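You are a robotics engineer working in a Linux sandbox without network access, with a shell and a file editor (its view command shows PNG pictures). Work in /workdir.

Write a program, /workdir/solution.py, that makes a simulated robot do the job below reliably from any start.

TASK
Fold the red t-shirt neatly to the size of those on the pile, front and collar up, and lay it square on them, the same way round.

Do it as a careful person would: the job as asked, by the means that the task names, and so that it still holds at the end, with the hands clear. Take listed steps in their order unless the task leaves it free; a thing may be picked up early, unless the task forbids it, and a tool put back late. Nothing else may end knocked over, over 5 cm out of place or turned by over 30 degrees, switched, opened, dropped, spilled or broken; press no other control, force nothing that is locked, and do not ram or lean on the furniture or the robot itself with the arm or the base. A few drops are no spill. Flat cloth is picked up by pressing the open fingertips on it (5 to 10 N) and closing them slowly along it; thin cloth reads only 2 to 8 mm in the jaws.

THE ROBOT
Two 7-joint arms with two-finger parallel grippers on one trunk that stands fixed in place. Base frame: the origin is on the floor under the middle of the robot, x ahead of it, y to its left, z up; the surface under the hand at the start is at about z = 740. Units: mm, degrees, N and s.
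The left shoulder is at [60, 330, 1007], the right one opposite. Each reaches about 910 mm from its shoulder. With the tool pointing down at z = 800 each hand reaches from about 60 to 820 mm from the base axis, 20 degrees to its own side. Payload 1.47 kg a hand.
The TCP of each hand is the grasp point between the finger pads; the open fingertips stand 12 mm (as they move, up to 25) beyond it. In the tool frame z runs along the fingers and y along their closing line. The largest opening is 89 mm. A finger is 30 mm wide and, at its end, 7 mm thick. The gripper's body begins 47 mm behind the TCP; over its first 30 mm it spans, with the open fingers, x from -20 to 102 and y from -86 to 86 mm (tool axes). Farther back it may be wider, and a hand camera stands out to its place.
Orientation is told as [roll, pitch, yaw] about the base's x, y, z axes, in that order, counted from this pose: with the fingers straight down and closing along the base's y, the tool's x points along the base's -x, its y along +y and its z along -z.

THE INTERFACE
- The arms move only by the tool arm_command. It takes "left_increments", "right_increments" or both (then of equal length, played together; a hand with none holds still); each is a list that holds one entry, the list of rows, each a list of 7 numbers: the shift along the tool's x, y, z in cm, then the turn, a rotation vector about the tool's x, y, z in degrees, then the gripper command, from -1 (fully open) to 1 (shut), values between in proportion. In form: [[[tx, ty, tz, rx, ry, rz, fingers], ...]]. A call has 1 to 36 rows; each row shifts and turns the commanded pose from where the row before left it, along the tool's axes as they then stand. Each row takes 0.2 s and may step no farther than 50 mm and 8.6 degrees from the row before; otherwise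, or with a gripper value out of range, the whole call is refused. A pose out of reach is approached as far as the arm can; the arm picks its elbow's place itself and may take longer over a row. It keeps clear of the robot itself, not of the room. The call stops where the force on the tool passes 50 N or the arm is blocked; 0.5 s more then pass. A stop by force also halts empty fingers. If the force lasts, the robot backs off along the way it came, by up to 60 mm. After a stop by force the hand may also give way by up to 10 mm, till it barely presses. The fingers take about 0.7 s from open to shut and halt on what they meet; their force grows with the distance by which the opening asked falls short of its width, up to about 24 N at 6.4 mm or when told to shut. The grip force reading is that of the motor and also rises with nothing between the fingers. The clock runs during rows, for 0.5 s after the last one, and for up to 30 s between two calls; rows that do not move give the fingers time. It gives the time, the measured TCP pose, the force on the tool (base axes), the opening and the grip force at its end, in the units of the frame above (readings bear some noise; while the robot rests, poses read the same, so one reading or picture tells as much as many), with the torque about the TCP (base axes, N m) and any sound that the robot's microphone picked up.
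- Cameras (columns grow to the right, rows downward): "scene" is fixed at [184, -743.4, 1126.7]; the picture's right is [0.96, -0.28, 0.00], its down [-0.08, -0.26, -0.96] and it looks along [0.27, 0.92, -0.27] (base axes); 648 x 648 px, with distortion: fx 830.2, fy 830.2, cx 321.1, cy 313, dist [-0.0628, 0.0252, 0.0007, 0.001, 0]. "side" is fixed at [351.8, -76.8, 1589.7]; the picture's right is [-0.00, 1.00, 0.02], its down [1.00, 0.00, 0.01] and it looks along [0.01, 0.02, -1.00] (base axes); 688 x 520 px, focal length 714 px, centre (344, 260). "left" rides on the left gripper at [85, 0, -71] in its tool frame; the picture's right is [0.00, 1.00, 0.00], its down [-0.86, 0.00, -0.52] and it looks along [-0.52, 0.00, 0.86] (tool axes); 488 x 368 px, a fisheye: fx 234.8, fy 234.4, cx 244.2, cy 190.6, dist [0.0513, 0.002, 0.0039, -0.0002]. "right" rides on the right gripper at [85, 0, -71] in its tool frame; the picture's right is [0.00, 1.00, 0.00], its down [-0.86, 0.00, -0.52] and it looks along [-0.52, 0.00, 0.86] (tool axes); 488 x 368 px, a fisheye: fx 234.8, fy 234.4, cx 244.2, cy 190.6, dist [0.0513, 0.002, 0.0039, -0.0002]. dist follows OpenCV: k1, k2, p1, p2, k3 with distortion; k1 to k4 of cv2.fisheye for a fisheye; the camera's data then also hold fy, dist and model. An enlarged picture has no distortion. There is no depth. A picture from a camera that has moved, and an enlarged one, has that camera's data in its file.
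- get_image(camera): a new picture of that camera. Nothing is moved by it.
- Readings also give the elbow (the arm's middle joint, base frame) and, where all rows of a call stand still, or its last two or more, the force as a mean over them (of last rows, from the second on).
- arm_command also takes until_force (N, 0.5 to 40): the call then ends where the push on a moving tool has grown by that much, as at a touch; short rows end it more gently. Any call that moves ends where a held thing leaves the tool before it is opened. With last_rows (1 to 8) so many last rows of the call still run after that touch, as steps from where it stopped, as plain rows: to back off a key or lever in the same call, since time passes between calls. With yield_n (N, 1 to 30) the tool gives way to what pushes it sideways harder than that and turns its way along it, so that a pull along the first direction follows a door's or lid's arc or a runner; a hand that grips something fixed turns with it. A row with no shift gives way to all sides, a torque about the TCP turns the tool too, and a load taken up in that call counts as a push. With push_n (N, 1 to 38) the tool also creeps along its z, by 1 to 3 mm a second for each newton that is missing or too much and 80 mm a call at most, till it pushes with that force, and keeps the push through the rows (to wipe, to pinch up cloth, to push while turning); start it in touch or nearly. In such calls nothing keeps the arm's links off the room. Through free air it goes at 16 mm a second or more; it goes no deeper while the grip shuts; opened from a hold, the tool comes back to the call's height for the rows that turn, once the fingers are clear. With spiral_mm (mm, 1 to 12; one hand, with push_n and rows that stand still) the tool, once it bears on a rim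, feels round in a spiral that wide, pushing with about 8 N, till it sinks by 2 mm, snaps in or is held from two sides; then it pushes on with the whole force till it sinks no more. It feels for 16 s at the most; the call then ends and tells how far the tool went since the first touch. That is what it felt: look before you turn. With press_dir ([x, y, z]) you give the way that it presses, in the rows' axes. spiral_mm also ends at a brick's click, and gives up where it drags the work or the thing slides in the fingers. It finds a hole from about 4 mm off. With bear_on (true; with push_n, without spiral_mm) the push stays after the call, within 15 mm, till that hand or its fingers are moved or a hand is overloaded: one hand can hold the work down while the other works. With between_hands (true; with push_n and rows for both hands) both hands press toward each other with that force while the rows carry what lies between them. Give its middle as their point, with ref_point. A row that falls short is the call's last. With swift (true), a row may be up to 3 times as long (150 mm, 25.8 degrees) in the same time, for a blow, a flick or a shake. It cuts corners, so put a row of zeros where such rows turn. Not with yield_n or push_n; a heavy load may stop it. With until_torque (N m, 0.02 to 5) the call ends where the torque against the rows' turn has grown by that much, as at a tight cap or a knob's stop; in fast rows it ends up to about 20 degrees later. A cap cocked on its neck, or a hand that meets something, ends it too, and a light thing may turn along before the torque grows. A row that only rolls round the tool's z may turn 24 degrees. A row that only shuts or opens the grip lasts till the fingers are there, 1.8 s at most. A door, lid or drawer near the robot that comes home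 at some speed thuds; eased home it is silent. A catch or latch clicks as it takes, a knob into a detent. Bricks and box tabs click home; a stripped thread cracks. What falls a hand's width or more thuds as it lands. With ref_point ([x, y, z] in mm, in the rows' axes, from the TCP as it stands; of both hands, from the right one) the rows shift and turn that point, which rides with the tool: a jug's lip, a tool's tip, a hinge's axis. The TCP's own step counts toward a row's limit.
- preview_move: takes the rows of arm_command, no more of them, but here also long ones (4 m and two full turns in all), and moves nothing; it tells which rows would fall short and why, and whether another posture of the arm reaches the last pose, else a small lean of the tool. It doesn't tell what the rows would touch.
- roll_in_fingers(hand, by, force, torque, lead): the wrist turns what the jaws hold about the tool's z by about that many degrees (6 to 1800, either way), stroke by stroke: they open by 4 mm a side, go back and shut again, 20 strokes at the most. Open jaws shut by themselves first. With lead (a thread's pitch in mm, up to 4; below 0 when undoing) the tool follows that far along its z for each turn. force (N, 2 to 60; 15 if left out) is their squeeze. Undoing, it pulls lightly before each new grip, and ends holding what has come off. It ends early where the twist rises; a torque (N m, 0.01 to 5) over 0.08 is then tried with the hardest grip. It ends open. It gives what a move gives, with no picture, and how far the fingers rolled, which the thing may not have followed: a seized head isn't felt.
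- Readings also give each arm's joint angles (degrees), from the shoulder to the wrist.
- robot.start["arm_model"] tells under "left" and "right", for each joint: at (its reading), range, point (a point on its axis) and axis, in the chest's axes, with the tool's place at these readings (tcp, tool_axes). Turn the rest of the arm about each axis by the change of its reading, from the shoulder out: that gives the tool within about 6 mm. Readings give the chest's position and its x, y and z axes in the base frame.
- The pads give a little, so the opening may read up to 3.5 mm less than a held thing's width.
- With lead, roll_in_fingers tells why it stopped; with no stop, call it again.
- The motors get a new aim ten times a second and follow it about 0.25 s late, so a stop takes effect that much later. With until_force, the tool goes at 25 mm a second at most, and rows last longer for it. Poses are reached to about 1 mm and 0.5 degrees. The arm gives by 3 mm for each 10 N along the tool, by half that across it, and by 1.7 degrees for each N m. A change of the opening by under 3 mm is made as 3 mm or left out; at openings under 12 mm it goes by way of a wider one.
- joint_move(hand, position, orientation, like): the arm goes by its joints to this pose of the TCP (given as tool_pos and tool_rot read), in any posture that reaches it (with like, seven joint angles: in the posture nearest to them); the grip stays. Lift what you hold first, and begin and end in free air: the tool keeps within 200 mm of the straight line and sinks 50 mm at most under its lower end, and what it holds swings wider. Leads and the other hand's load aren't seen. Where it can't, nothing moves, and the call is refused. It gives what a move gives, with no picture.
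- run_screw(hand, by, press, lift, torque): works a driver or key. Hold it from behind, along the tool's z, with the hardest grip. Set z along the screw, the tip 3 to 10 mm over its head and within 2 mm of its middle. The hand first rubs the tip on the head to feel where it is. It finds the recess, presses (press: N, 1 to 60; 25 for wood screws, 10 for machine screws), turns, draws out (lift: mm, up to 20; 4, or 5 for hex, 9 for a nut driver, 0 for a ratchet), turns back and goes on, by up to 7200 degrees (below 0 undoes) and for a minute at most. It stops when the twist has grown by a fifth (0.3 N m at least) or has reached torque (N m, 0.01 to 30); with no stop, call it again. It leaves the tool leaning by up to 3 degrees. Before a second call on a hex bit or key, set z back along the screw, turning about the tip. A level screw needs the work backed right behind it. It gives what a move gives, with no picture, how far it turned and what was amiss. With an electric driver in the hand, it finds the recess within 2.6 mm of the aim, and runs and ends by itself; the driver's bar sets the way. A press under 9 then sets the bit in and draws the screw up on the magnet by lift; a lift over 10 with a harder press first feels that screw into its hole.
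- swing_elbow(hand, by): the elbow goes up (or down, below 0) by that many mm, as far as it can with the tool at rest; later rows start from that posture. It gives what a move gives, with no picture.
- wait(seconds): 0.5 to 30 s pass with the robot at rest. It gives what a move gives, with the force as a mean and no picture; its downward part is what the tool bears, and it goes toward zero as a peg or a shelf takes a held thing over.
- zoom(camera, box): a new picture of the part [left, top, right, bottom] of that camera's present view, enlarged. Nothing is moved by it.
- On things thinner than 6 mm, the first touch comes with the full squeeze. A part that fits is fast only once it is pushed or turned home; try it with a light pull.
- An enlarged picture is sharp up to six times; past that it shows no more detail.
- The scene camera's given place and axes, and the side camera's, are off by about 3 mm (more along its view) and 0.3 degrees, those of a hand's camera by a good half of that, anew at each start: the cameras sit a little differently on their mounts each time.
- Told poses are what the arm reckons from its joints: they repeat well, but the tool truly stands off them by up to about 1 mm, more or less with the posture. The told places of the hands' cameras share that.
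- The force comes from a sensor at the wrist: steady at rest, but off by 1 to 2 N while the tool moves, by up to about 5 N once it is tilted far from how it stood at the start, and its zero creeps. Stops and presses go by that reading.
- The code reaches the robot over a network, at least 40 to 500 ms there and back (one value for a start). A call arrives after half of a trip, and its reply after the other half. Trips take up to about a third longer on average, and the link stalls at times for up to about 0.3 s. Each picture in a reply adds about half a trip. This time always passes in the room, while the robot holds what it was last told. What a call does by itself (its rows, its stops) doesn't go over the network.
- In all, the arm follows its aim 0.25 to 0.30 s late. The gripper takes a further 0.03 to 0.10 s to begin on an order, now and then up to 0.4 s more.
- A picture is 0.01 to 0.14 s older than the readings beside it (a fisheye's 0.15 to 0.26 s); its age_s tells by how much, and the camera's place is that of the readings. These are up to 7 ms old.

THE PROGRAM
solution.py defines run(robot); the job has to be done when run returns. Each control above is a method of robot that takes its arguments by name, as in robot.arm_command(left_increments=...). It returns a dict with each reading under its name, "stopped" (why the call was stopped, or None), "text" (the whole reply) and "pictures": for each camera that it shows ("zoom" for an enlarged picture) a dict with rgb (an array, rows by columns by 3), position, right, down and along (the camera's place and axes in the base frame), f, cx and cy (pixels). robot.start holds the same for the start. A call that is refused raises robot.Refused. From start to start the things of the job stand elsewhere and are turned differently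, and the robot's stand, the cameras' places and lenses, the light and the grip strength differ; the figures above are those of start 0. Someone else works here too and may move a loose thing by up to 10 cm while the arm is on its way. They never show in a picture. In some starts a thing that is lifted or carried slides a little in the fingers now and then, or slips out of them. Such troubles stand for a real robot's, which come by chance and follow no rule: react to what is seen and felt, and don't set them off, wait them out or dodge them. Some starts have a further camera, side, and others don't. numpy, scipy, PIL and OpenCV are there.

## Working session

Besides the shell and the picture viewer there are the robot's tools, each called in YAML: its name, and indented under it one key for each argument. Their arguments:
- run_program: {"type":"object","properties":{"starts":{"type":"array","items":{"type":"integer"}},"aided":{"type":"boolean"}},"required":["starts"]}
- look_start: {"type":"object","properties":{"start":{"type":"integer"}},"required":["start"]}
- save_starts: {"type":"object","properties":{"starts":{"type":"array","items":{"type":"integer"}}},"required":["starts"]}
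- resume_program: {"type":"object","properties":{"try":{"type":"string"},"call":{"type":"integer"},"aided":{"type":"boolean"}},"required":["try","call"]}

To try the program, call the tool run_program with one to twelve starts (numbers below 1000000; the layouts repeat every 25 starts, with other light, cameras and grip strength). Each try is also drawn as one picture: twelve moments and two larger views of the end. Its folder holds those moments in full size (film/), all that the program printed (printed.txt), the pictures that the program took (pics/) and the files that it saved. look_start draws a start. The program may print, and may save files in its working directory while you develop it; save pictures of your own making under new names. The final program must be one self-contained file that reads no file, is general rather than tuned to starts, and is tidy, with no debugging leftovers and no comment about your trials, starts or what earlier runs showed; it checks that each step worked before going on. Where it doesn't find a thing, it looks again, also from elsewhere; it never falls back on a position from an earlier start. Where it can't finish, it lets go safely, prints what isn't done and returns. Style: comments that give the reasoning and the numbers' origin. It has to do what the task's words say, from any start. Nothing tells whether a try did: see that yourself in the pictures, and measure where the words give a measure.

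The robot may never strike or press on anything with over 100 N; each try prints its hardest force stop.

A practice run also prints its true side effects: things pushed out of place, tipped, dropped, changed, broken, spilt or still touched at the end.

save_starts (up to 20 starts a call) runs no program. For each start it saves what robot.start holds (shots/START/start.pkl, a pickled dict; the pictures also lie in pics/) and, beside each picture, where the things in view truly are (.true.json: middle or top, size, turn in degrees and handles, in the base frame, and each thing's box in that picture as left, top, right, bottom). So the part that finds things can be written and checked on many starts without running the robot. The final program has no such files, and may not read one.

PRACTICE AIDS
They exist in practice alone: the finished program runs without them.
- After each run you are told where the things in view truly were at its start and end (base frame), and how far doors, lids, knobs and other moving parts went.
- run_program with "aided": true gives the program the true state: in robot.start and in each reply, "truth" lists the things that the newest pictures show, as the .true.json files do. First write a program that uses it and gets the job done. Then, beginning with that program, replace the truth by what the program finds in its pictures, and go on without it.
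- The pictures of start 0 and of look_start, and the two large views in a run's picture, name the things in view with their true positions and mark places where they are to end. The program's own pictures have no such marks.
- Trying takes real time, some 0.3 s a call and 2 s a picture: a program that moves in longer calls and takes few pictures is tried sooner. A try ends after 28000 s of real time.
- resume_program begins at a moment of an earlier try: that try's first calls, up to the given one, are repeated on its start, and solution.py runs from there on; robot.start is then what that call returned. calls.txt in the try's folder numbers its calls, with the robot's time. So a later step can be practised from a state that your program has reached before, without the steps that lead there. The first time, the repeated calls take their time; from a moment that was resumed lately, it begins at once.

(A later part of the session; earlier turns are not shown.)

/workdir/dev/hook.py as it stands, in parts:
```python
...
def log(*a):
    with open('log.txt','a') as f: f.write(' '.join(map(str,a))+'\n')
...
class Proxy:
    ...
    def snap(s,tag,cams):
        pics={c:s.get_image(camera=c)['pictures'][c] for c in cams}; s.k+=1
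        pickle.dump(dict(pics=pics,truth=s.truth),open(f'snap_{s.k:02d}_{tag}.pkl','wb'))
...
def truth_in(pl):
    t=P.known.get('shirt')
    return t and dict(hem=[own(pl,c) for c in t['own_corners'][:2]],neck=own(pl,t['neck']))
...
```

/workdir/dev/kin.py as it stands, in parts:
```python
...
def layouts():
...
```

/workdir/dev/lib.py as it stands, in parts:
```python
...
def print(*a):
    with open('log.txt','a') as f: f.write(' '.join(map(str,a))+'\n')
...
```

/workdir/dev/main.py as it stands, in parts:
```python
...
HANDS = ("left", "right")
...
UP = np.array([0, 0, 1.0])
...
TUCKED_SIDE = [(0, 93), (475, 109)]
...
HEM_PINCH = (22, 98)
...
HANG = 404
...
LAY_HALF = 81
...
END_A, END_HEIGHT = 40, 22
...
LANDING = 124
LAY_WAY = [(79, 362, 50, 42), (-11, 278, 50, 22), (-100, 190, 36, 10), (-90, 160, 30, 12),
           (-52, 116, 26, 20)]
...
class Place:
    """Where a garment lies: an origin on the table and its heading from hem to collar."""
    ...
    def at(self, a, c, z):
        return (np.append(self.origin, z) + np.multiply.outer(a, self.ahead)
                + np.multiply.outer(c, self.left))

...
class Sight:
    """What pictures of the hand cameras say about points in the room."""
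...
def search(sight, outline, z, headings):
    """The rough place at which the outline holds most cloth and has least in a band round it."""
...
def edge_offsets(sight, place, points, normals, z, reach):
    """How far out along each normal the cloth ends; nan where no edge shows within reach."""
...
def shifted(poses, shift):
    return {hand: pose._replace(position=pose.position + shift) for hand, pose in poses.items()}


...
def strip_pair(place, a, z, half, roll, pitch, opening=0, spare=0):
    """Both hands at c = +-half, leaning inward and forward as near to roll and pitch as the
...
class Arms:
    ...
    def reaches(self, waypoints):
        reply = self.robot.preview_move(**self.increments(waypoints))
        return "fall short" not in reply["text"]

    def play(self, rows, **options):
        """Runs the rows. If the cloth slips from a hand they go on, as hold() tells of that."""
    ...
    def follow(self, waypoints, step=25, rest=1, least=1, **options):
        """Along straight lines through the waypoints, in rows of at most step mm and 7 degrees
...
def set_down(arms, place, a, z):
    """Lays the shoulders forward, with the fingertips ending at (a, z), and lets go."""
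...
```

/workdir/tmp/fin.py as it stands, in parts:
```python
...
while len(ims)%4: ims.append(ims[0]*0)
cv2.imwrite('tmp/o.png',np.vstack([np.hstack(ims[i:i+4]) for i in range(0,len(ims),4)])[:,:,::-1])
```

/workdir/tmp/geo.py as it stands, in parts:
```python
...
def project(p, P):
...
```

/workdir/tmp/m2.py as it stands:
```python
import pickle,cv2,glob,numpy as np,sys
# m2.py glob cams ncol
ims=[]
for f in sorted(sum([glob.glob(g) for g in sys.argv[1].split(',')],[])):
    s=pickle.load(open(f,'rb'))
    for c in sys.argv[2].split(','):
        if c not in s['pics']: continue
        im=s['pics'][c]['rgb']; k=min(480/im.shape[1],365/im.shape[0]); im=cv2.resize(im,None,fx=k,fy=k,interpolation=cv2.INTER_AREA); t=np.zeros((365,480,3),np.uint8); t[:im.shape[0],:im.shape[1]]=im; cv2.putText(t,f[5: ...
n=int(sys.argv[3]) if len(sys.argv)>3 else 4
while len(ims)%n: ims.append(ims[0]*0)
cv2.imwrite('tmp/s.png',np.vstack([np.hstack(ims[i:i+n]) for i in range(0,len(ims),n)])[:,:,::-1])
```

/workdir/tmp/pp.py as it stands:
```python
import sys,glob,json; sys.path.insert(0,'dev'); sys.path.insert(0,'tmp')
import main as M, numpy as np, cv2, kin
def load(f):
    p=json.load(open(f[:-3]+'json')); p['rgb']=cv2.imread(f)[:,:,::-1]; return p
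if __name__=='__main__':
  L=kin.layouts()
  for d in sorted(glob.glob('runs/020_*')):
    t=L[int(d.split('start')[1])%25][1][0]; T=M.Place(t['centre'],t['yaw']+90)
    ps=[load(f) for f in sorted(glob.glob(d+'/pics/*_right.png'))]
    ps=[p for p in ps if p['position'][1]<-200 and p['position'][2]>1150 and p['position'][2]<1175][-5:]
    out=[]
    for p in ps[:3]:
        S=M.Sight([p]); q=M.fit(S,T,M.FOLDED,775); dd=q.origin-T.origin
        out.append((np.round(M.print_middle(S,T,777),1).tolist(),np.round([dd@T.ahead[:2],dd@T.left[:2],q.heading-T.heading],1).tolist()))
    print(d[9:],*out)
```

View /workdir/tmp/s.png

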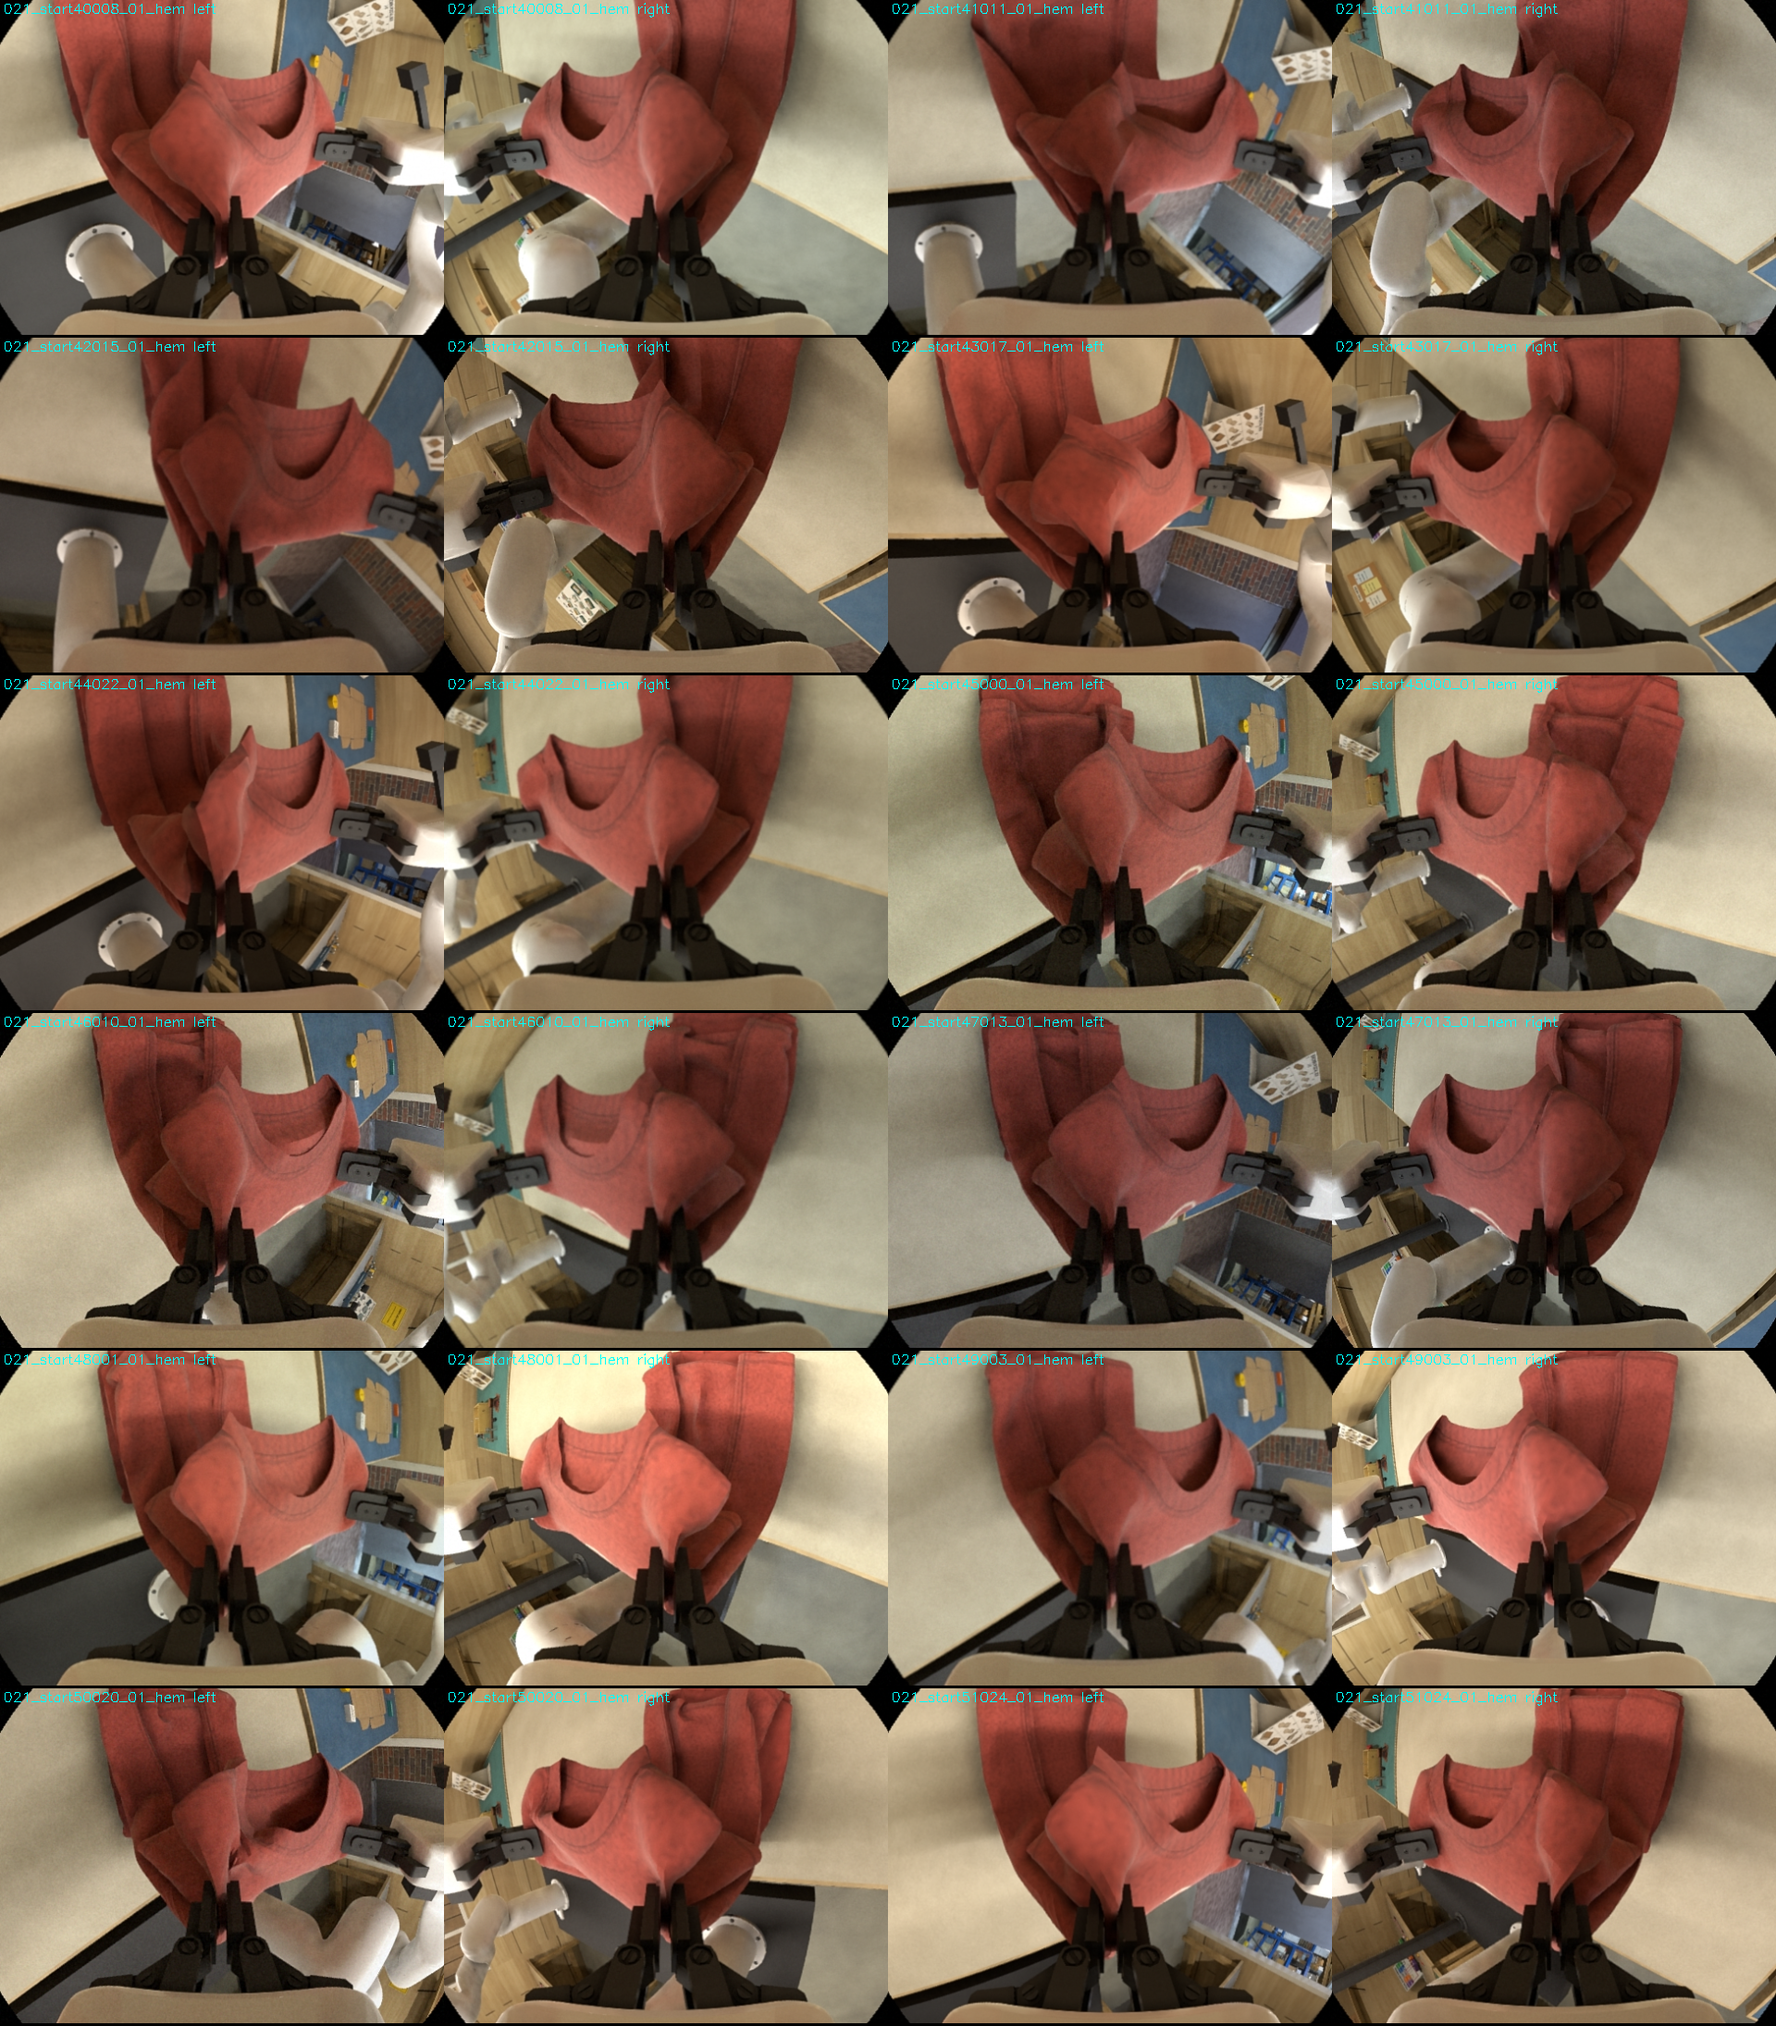

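```bash
cd /workdir && cat > tmp/hc.py <<'E'
import sys,glob,re,os,pickle; sys.path.insert(0,'tmp')
from pp import *
L=kin.layouts()
for r in sys.argv[1:]:
  for d in sorted(glob.glob(f'runs/{r}_*'),key=lambda d:int(d.split('start')[1])):
    fs=sorted(glob.glob(d+'/snap_*_d.pkl'))
    if not fs: continue
    s=pickle.load(open(fs[-1],'rb'))
    if not s['truth']: continue
    t=L[int(d.split('start')[1])%25][1][0]; T=M.Place(t['centre'],t['yaw']+90)
    t=[t for t in (s['truth']['things'] if isinstance(s['truth'],dict) else s['truth']) if t['name']=='red t-shirt'][0]
    o=lambda p:(int((np.array(p[:2])-T.origin)@T.ahead[:2]),int((np.array(p[:2])-T.origin)@T.left[:2]),int(p[2]-781))
    print(d[5:].ljust(15),[o(c) for c in t['own_corners']],o(t['neck']),t['top_z']-781,' '.join(re.findall(r': ([^,}]+)',open(d+'/log.txt').readline())))
E
python tmp/hc.py 019 020; ls runs/021_start45000 runs/021_start45000/film; cat runs/021_start45000/printed.txt; python - <<'E'
import pickle,glob
s=pickle.load(open(glob.glob('/workdir/runs/020_start1000/snap_*_d.pkl')[0],'rb')); print(s['truth'])
E
```

```text
020_start1000   [(93, 66, 10), (76, -41, 2), (-37, -55, 9), (-14, 69, 9)] (111, -10, 2) 44.0 84 44
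020_start2001   [(92, 57, 8), (85, -49, 9), (-20, -49, 9), (-27, 69, 9)] (111, 7, 2) 42.0 84 44
020_start3002   [(87, 58, 14), (80, -38, 13), (-23, -69, 9), (-22, 61, 10)] (111, 8, 2) 48.0 81 50
020_start4006   [(92, 64, 5), (86, -44, 8), (-29, -59, 9), (-46, 70, 11)] (113, 8, 2) 45.0 84 44
020_start5008   [(82, 69, 8), (81, -36, 8), (-35, -40, 9), (-26, 65, 9)] (114, 7, 2) 39.0 84 44
020_start6010   [(92, 97, 7), (79, -25, 3), (-23, -60, 9), (-7, 55, 6)] (113, 0, 2) 42.0 81 50
020_start7011   [(99, 43, 8), (101, -48, 8), (-50, -41, 9), (-41, 50, 9)] (111, 10, 2) 40.0 84 44
020_start8013   [(87, 55, 9), (80, -39, 10), (-27, -68, 10), (-16, 58, 9)] (112, -7, 2) 50.0 84 44
020_start9015   [(87, 48, 10), (85, -81, 4), (-70, -50, 5), (-28, 24, 9)] (94, 12, 6) 47.0 81 50
020_start10020  [(83, 54, 9), (80, -42, 14), (-35, -45, 9), (-26, 62, 9)] (110, 17, 2) 45.0 84 44
020_start20022  [(93, 52, 6), (94, -42, 6), (-34, -15, 13), (-19, 55, 9)] (112, 7, 2) 47.0 81 50
020_start30024  [(98, 59, 14), (92, -46, 10), (-32, -49, 9), (-35, 68, 9)] (109, 7, 2) 40.0 84 44
runs/021_start45000:
calls.txt
film
film.png
log.txt
pics
printed.txt
snap_01_hem.pkl
snap_02_d.pkl
snap_03_e.pkl
solution.py

runs/021_start45000/film:
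00_0s.png
01_14s.png
02_35s.png
03_46s.png
04_59s.png
05_75s.png
06_94s.png
07_107s.png
08_126s.png
09_139s.png
10_166s.png
11_177s.png
The shirt lies folded on the pile.
[{'name': 'red t-shirt', 'centre': [453.0, -509.0, 795.0], 'corners': [[334.0, -599.0, 795.0], [557.0, -625.0, 818.0], [576.0, -427.0, 801.0], [356.0, -399.0, 795.0]], 'top_z': 825.0, 'own_corners': [[566.0, -458.0, 791.0], [536.0, -564.0, 783.0], [421.0, -564.0, 790.0], [459.0, -442.0, 790.0]], 'lies_open': 0.28, 'neck': [574.0, -537.0, 783.0]}, {'name': 'folded red t-shirt', 'centre': [465.0, -513.0, 771.0], 'size': [215.0, 244.0, 21.0], 'yaw': -97.0, 'tilt': 0, 'foot_top_z': [761.0, 781.0]}, {'name': 'folded red t-shirt', 'centre': [474.0, -516.0, 750.0], 'size': [215.0, 244.0, 21.0], 'yaw': -100.0, 'tilt': 0, 'foot_top_z': [738.0, 762.0]}]
```

```bash
cd /workdir && python tmp/m2.py 'runs/021_*/snap_*_e.pkl' left 4
```

```text
(no output)
```

View /workdir/tmp/s.png

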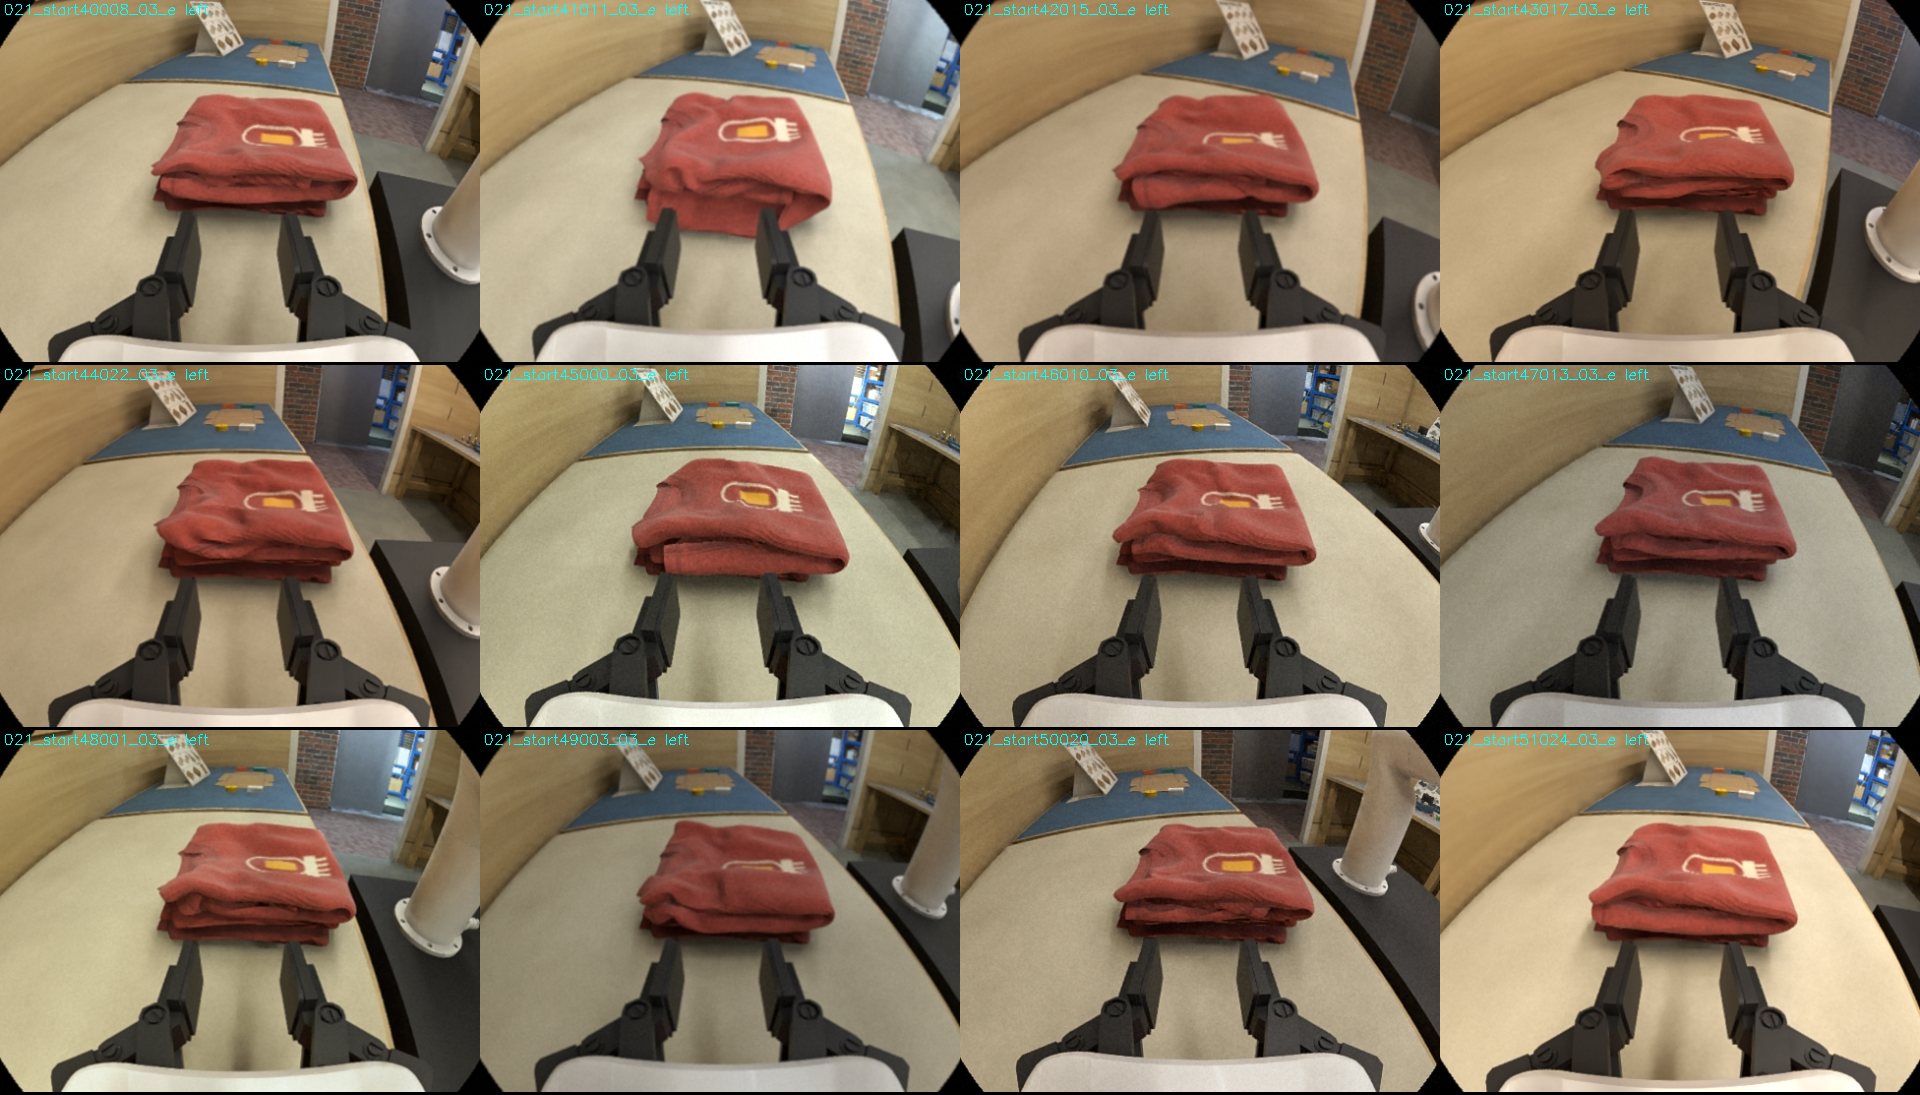

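```bash
cd /workdir && sed -n '/^STRIP/,$p' runs/021_start45000/log.txt | cut -c1-230; cat runs/021_start45000/calls.txt | sed -n '55,90p' | cut -c1-100
```

```text
STRIP
51 joint left  t=107.2 real=972  | [627.9, 97.3, 874.4] w=24.7 F=[0.2, -0.2, -0.3] | [390.5, -559.9, 1064.5] w=24.7 F=[0.2, -0.2, -0.3] 
52 joint right  t=110.2 real=977  | [627.6, 97.7, 873.5] w=24.7 F=[0.0, 0.2, -0.4] | [628.7, -104.7, 875.1] w=24.7 F=[0.1, 0.0, -0.3] 
53 wait None  t=111.5 real=978  | [627.6, 97.8, 873.5] w=24.7 F=[-0.1, 0.4, -0.4] | [628.4, -104.5, 874.7] w=24.7 F=[0.2, 0.0, -0.1] 
54 image left
55 image right
  MATCH 11 20 [64.0, 99.1]
56 arm_c 5  t=114.9 real=999  | [620.7, 84.3, 781.7] w=43.7 F=[0.2, 0.1, -0.5] | [620.8, -84.4, 780.7] w=44.5 F=[0.3, 0.0, 0.1] 
57 arm_c 4 push t=116.5 real=1024  | [620.8, 83.9, 768.9] w=43.7 F=[0.2, 0.3, 0.8] | [620.7, -83.6, 768.4] w=44.5 F=[0.0, 0.1, 1.4] 
58 arm_c 4 push t=118.1 real=1062  | [621.4, 82.5, 766.8] w=43.9 F=[-1.2, 0.1, 5.9] | [621.1, -82.5, 767.0] w=44.7 F=[-1.1, -0.1, 5.9] 
59 arm_c 4 push t=125.5 real=1316  | [622.0, 78.1, 768.7] w=8.1 F=[0.2, -5.6, 6.4] | [621.9, -77.6, 768.5] w=7.5 F=[0.3, 5.0, 7.0] 
60 arm_c 4  t=127.2 real=1367  | [610.2, 81.4, 802.1] w=7.3 F=[-0.1, -2.5, -0.8] | [610.9, -84.7, 801.4] w=7.3 F=[0.4, 2.7, -0.5] 
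61 arm_c 20  t=132.0 real=1508  | [509.1, 48.0, 1233.6] w=6.8 F=[0.4, 0.3, -0.9] | [508.5, -50.0, 1233.6] w=6.8 F=[0.8, 0.3, -0.6] 
TAKEN True None
62 preview every row is in reach
PLAN -6
63 arm_c 23  t=137.9 real=1660  | [336.5, -433.3, 1235.9] w=6.8 F=[0.0, 0.3, -0.8] | [320.0, -562.6, 1236.1] w=6.8 F=[0.7, 0.2, -0.7] 
64 wait None  t=139.4 real=1690  | [336.5, -433.1, 1236.3] w=6.8 F=[0.1, 0.1, -0.7] | [320.1, -562.4, 1236.1] w=6.8 F=[0.7, 0.4, -0.6] 
65 image left
66 image right
  MATCH 10 12 [100.0, 94.3]
  PEEK [1.5, 1.2] 0.2
67 preview every row is in reach
PLAN -6
68 arm_c 8  t=143.1 real=1773  | [318.7, -430.0, 1217.7] w=6.8 F=[0.5, 0.5, -1.1] | [299.3, -560.5, 1220.1] w=6.8 F=[0.8, 0.5, -0.4] 
69 arm_c 12  t=146.3 real=1829  | [318.8, -429.2, 1202.8] w=6.8 F=[0.3, 0.4, -0.7] | [300.1, -560.7, 1205.0] w=6.8 F=[0.6, 0.4, -0.3] 
70 arm_c 6  t=148.3 real=1872  | [458.5, -445.8, 1096.2] w=6.8 F=[0.7, 0.4, -0.5] | [439.3, -577.8, 1097.8] w=6.8 F=[0.9, 0.7, -0.5] 
71 arm_c 10  t=151.1 real=1939  | [371.7, -411.5, 986.3] w=6.8 F=[-0.2, -2.6, -0.9] | [351.2, -594.2, 988.0] w=7.3 F=[0.9, 3.0, -0.5] 
72 image left
73 image right
HEM None
74 arm_c 5  t=154.0 real=1993  | [416.0, -419.6, 914.7] w=6.8 F=[-0.7, -3.6, -0.5] | [396.1, -597.3, 913.5] w=7.3 F=[0.8, 3.2, -0.4] 
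75 arm_c 9  t=156.6 real=2041  | [503.1, -426.2, 817.5] w=6.8 F=[-1.1, -2.9, 1.8] | [480.2, -605.7, 819.8] w=7.3 F=[-0.8, 3.8, 6.7] 
76 arm_c 5  t=160.2 real=2097  | [502.1, -427.4, 818.7] w=43.7 F=[0.1, -0.5, 1.8] | [479.9, -605.3, 821.4] w=44.5 F=[0.8, 0.0, 0.2] 
77 arm_c 6  t=162.4 real=2116  | [487.9, -381.3, 944.9] w=43.7 F=[-0.2, 0.4, -0.2] | [453.0, -647.7, 945.3] w=44.5 F=[1.0, 0.4, -0.3] 
78 joint left  t=166.5 real=2122  | [430.1, 330.5, 1024.0] w=43.7 F=[-0.2, 0.1, -0.8] | [453.1, -647.6, 945.3] w=44.5 F=[0.1, 0.2, -0.1] 
79 joint right  t=169.4 real=2127  | [429.7, 329.9, 1024.3] w=43.7 F=[-0.1, 0.6, -0.5] | [395.6, -506.5, 1063.7] w=44.5 F=[0.5, 0.2, 0.3] 
80 wait None  t=170.7 real=2128  | [429.7, 330.0, 1024.4] w=43.7 F=[0.0, 0.5, -0.5] | [395.5, -506.7, 1064.2] w=44.5 F=[0.3, 0.2, -0.2] 
81 image right
  PRINT [-45.3, -7.7]
END [] None
82 wait None  t=172.4 real=2131  | [429.7, 330.0, 1024.3] w=43.7 F=[-0.1, 0.4, -0.7] | [395.5, -506.7, 1064.2] w=44.5 F=[0.4, -0.1, -0.1] 
83 image right
84 joint left  t=176.2 real=2139  | [491.4, -286.3, 859.5] w=43.7 F=[0.4, 0.3, -0.7] | [395.4, -506.9, 1064.2] w=44.5 F=[0.1, 0.3, 0.0] 
85 image left
55 112.2 s get_image
56 114.9 s arm_command
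57 116.5 s arm_command
58 118.1 s arm_command
59 125.5 s arm_command
60 127.2 s arm_command
61 132.0 s arm_command
62 132.3 s preview_move
63 137.9 s arm_command
64 139.4 s wait
65 139.6 s get_image
66 140.0 s get_image
67 140.7 s preview_move
68 143.1 s arm_command
69 146.3 s arm_command
70 148.3 s arm_command
71 151.1 s arm_command
72 151.4 s get_image
73 151.8 s get_image
74 154.0 s arm_command
75 156.6 s arm_command
76 160.2 s arm_command
77 162.4 s arm_command
78 166.5 s joint_move
79 169.4 s joint_move
80 170.7 s wait
81 171.0 s get_image
82 172.4 s wait
83 172.7 s get_image
84 176.2 s joint_move
85 176.4 s get_image
```

View /workdir/runs/021_start45000/film.png

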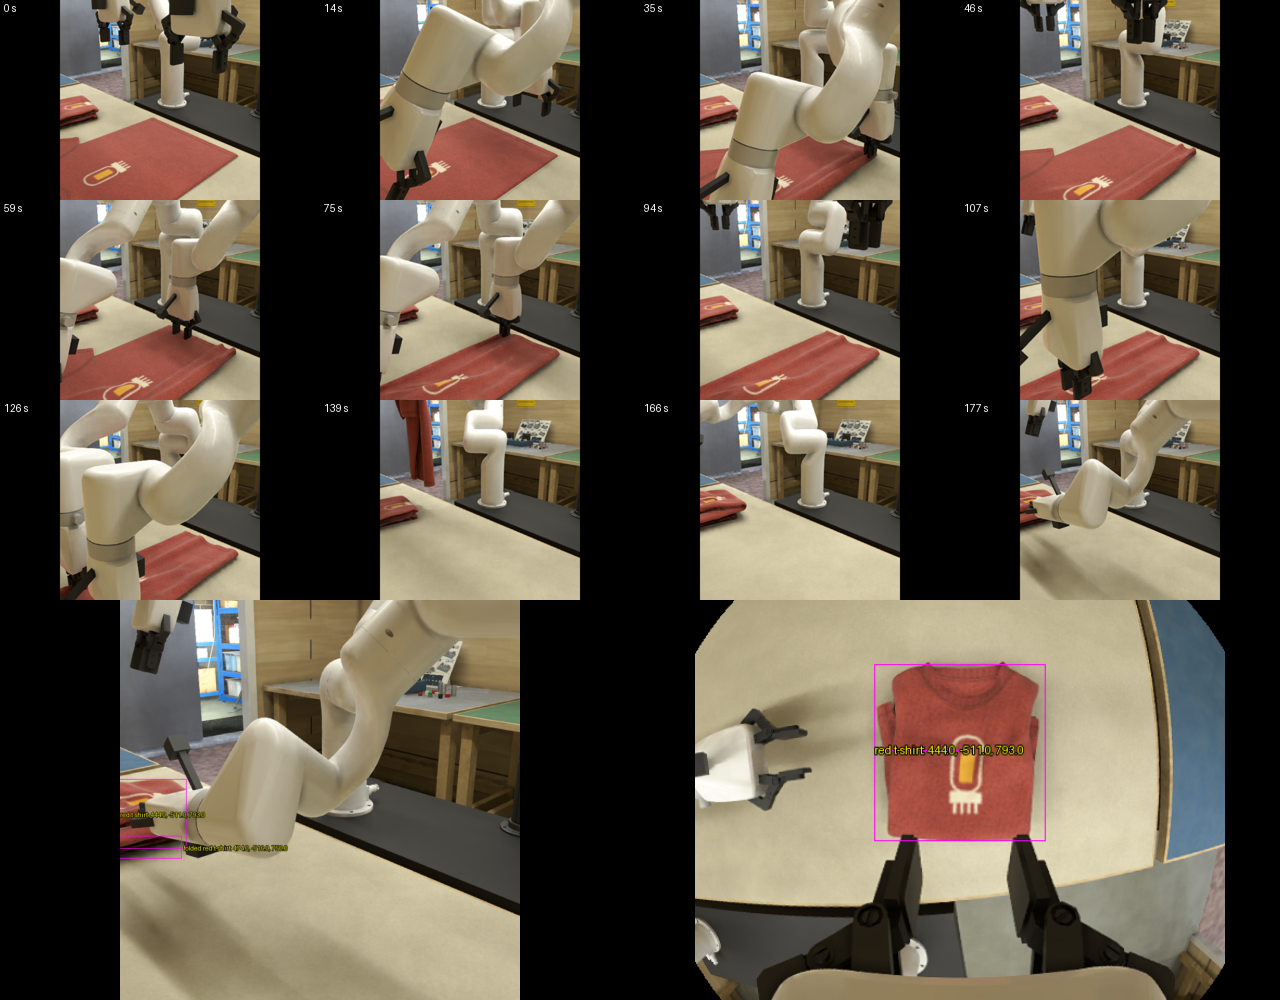

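```bash
cd /workdir && cat > tmp/hem.py <<'E'
import sys,glob,re,os,pickle; sys.path.insert(0,'tmp')
from pp import *
from geo import project
L=kin.layouts(); ims=[]; res=1.0
for f in sorted(sum([glob.glob(g) for g in sys.argv[1].split(',')],[])):
    s=pickle.load(open(f,'rb')); n=int(re.search(r'start(\d+)',f)[1]); t=L[n%25][1][0]; T=M.Place(t['centre'],t['yaw']+90)
    A,C=np.meshgrid(np.arange(150,-130,-res),np.arange(180,-180,-res),indexing='ij'); P=T.at(A,C,789); im=np.zeros(A.shape+(3,),'u1')
    for h,m in (('left',C>0),('right',C<=0)):
        p=s['pics'][h]; U,V,ok=project(p,P); x=cv2.remap(p['rgb'],U.astype('f4'),V.astype('f4'),cv2.INTER_CUBIC); im[m]=x[m]
    for c in (107,-107): cv2.line(im,(int(180-c),0),(int(180-c),15),(0,255,0),1); cv2.line(im,(int(180-c),265),(int(180-c),280),(0,255,0),1)
    S=M.Sight(list(s['pics'].values())); aa=np.arange(-40,101,20.); out=[]
    for side in (1,-1):
        e=M.edge_offsets(S,T,np.c_[aa,aa*0+115*side],np.tile([0,side],(len(aa),1)),789,35)+115; out.append(e)
    print(f[5:].split('/')[0].ljust(16),*[' '.join('%3.0f'%x for x in e)+' |' for e in out], [np.round([(s['pics'][h]['position'][:2]-T.origin)@k[:2] for k in (T.ahead,T.left)]+[s['pics'][h]['position'][2]-781]).tolist() for h in ('left',)])
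    cv2.putText(im,f[5:].split('/')[0],(90,12),0,.45,(255,255,0),1); ims.append(im)
while len(ims)%4: ims.append(ims[0]*0)
cv2.imwrite('tmp/o.png',np.vstack([np.hstack(ims[i:i+4]) for i in range(0,len(ims),4)])[:,:,::-1])
E
python tmp/hem.py 'runs/021_*/snap_*_hem.pkl'
```

```text
021_start40008   110 111 111 111 112 112 nan nan | 103 105 106 107 107 103 nan nan | [[-14.0, 148.0, 255.0]]
021_start41011   124 127 131 132 109 nan nan nan | 115 116 116 117 109 nan nan nan | [[-8.0, 136.0, 258.0]]
021_start42015   104 105 106 108 119 nan nan nan | 106 107 108 111 111 nan nan nan | [[-3.0, 115.0, 263.0]]
021_start43017   111 112 112 112 113 114 nan nan | 104 106 106 106 104 102  93 nan | [[-21.0, 152.0, 252.0]]
021_start44022   110 111 111 111 111 112 111 108 | 104 106 106 107 108 110 110 nan | [[-17.0, 145.0, 266.0]]
021_start45000   114 116 117 116 114 110 110 nan | 111 111 112 113 115 107 105 nan | [[-31.0, 131.0, 277.0]]
021_start46010   108 108 108 109 110 111 108 nan | 101 103 104 104 103 102 100 nan | [[-35.0, 134.0, 280.0]]
021_start47013   109 110 110 110 110 110 107 nan | 101 103 104 105 103 102  99 nan | [[-35.0, 136.0, 279.0]]
021_start48001   108 109 109 109 110 110 109 nan | 116 115 114 113 111 109 107 nan | [[-31.0, 140.0, 277.0]]
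021_start49003   113 114 113 109 107 108 110  94 | 103 103 103 103 103 102 103 nan | [[-25.0, 142.0, 276.0]]
021_start50020   106 107 107 108 111 111 113 nan | 102 104 105 106 105 104 102  84 | [[-31.0, 141.0, 282.0]]
021_start51024   113 115 115 115 114 114 113 112 | 103 105 106 107 106 105 103 nan | [[-31.0, 132.0, 280.0]]
```

View /workdir/tmp/o.png

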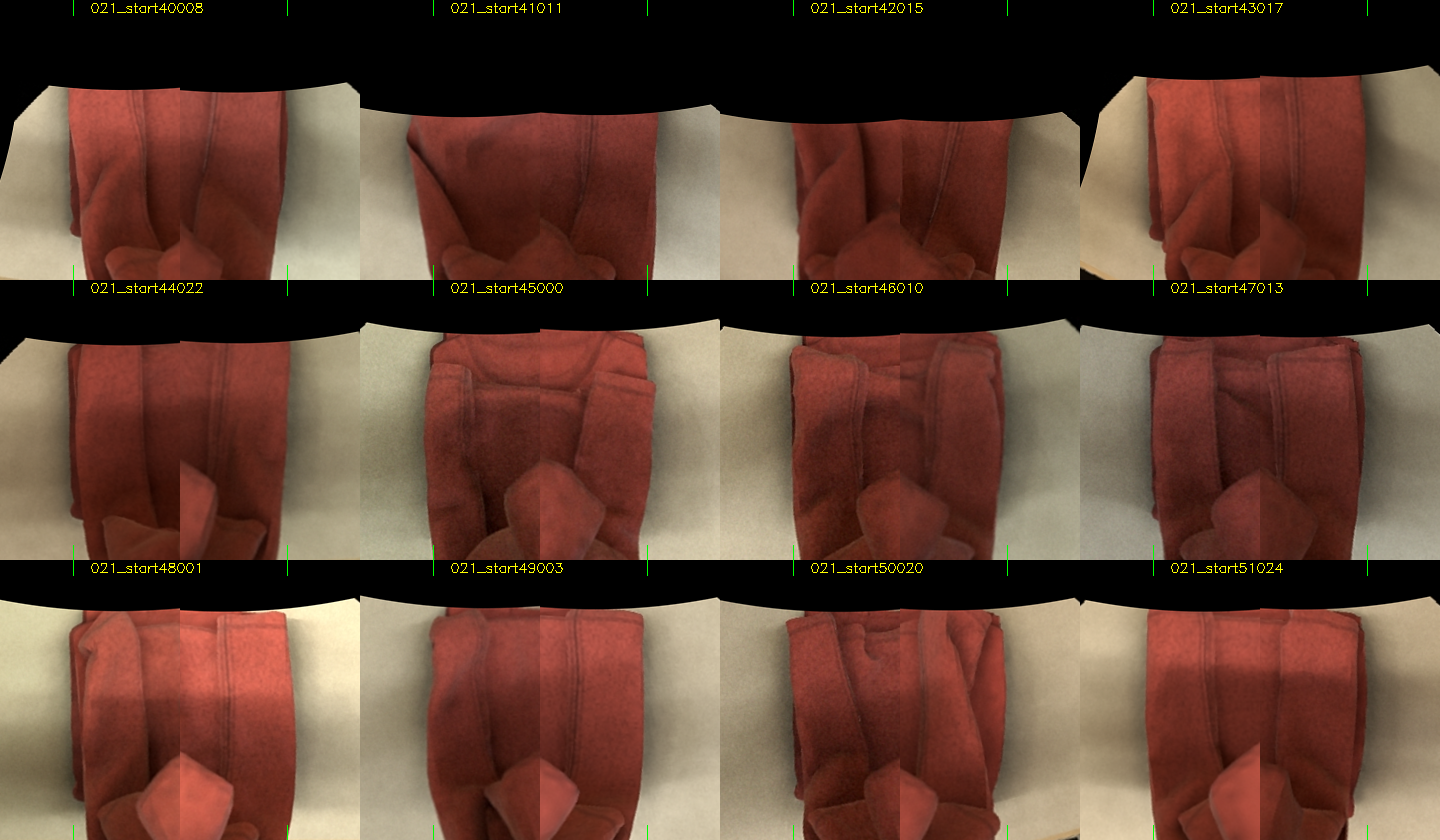

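```bash
cd /workdir && cat > dev/v22.py <<'E'
def variant(rng,robot):
    global RNG
    RNG=rng; c=[98,88][rng.integers(2)]
    return dict(HEM_PINCH=(22,c),TUCKED_SIDE=[(0,c-5),(475,109)])
def hem_width(arms,pile,top):
    P.snap('hem',HANDS)
    sight=Sight(list(pickle.load(open(f'snap_{P.k:02d}_hem.pkl','rb'))['pics'].values()))
    a,c=np.meshgrid(np.arange(-30,91,10.),np.arange(90,160.),indexing='ij')
    return [90+int((sight(pile.at(a,side*c,top+8))>0).sum(1).max()) for side in (1,-1)]
def lay_on_pile(arms,pile,top):
    order=[(32,50),(50,50),(68,50),(68,24)]; order=[order[i] for i in RNG.permutation(4)]; order.append(order[0])
    for k,(half,roll) in enumerate(order):
        for spare in (0,20,45,-20):
            def pair(a,height,half,roll,pitch): return strip_pair(pile,a,top+height,half,roll,pitch,spare=spare)
            front=next((a for a in range(LANDING,-90,-5) if pair(a,HANG+15,half,roll,50)[1]<np.inf),-90)
            landing=pair(front,HANG+15,half,roll,50)[0]
            way=[pair(a,height,LAY_HALF if height<200 else half,min(r,roll),pitch)[0] for a,height,r,pitch in LAY_WAY if height<200 or a<front-15]
            run_up=0 if front>=95 else np.clip(2*(90-front),50,140)
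            start=shifted(landing,15*UP-max(run_up,40)*pile.ahead)
            up=[pair(-60,300,half,roll,20)[0]] if k else []
            if front>-90 and arms.reaches(up+[start,landing,*way]): break
        else:
            log('SKIP',half,roll); continue
        arms.follow(up+[start])
        arms.follow([shifted(landing,-run_up*pile.ahead)],step=10,rest=10)
        if run_up:
            arms.play([shifted(landing,-share*run_up*pile.ahead) for share in (2/3,1/3,0)]+[shifted(landing,-drop*UP) for drop in (10,58,106) if front+drop<165])
        else: way=[shifted(landing,-25*UP)]+way
        arms.follow(way[:-2],rest=2); w=hem_width(arms,pile,top); last=way
        log('LAND',k,half,roll,front,w,truth_in(pile),arms.reading['left_width'],arms.reading['right_width'])
    arms.follow(last[-2:],rest=0)
    set_down(arms,pile,END_A,top+END_HEIGHT)
E
cat dev/main.py dev/hook.py dev/v22.py > solution.py; python -c "import solution"
```

```text
(no output)
```

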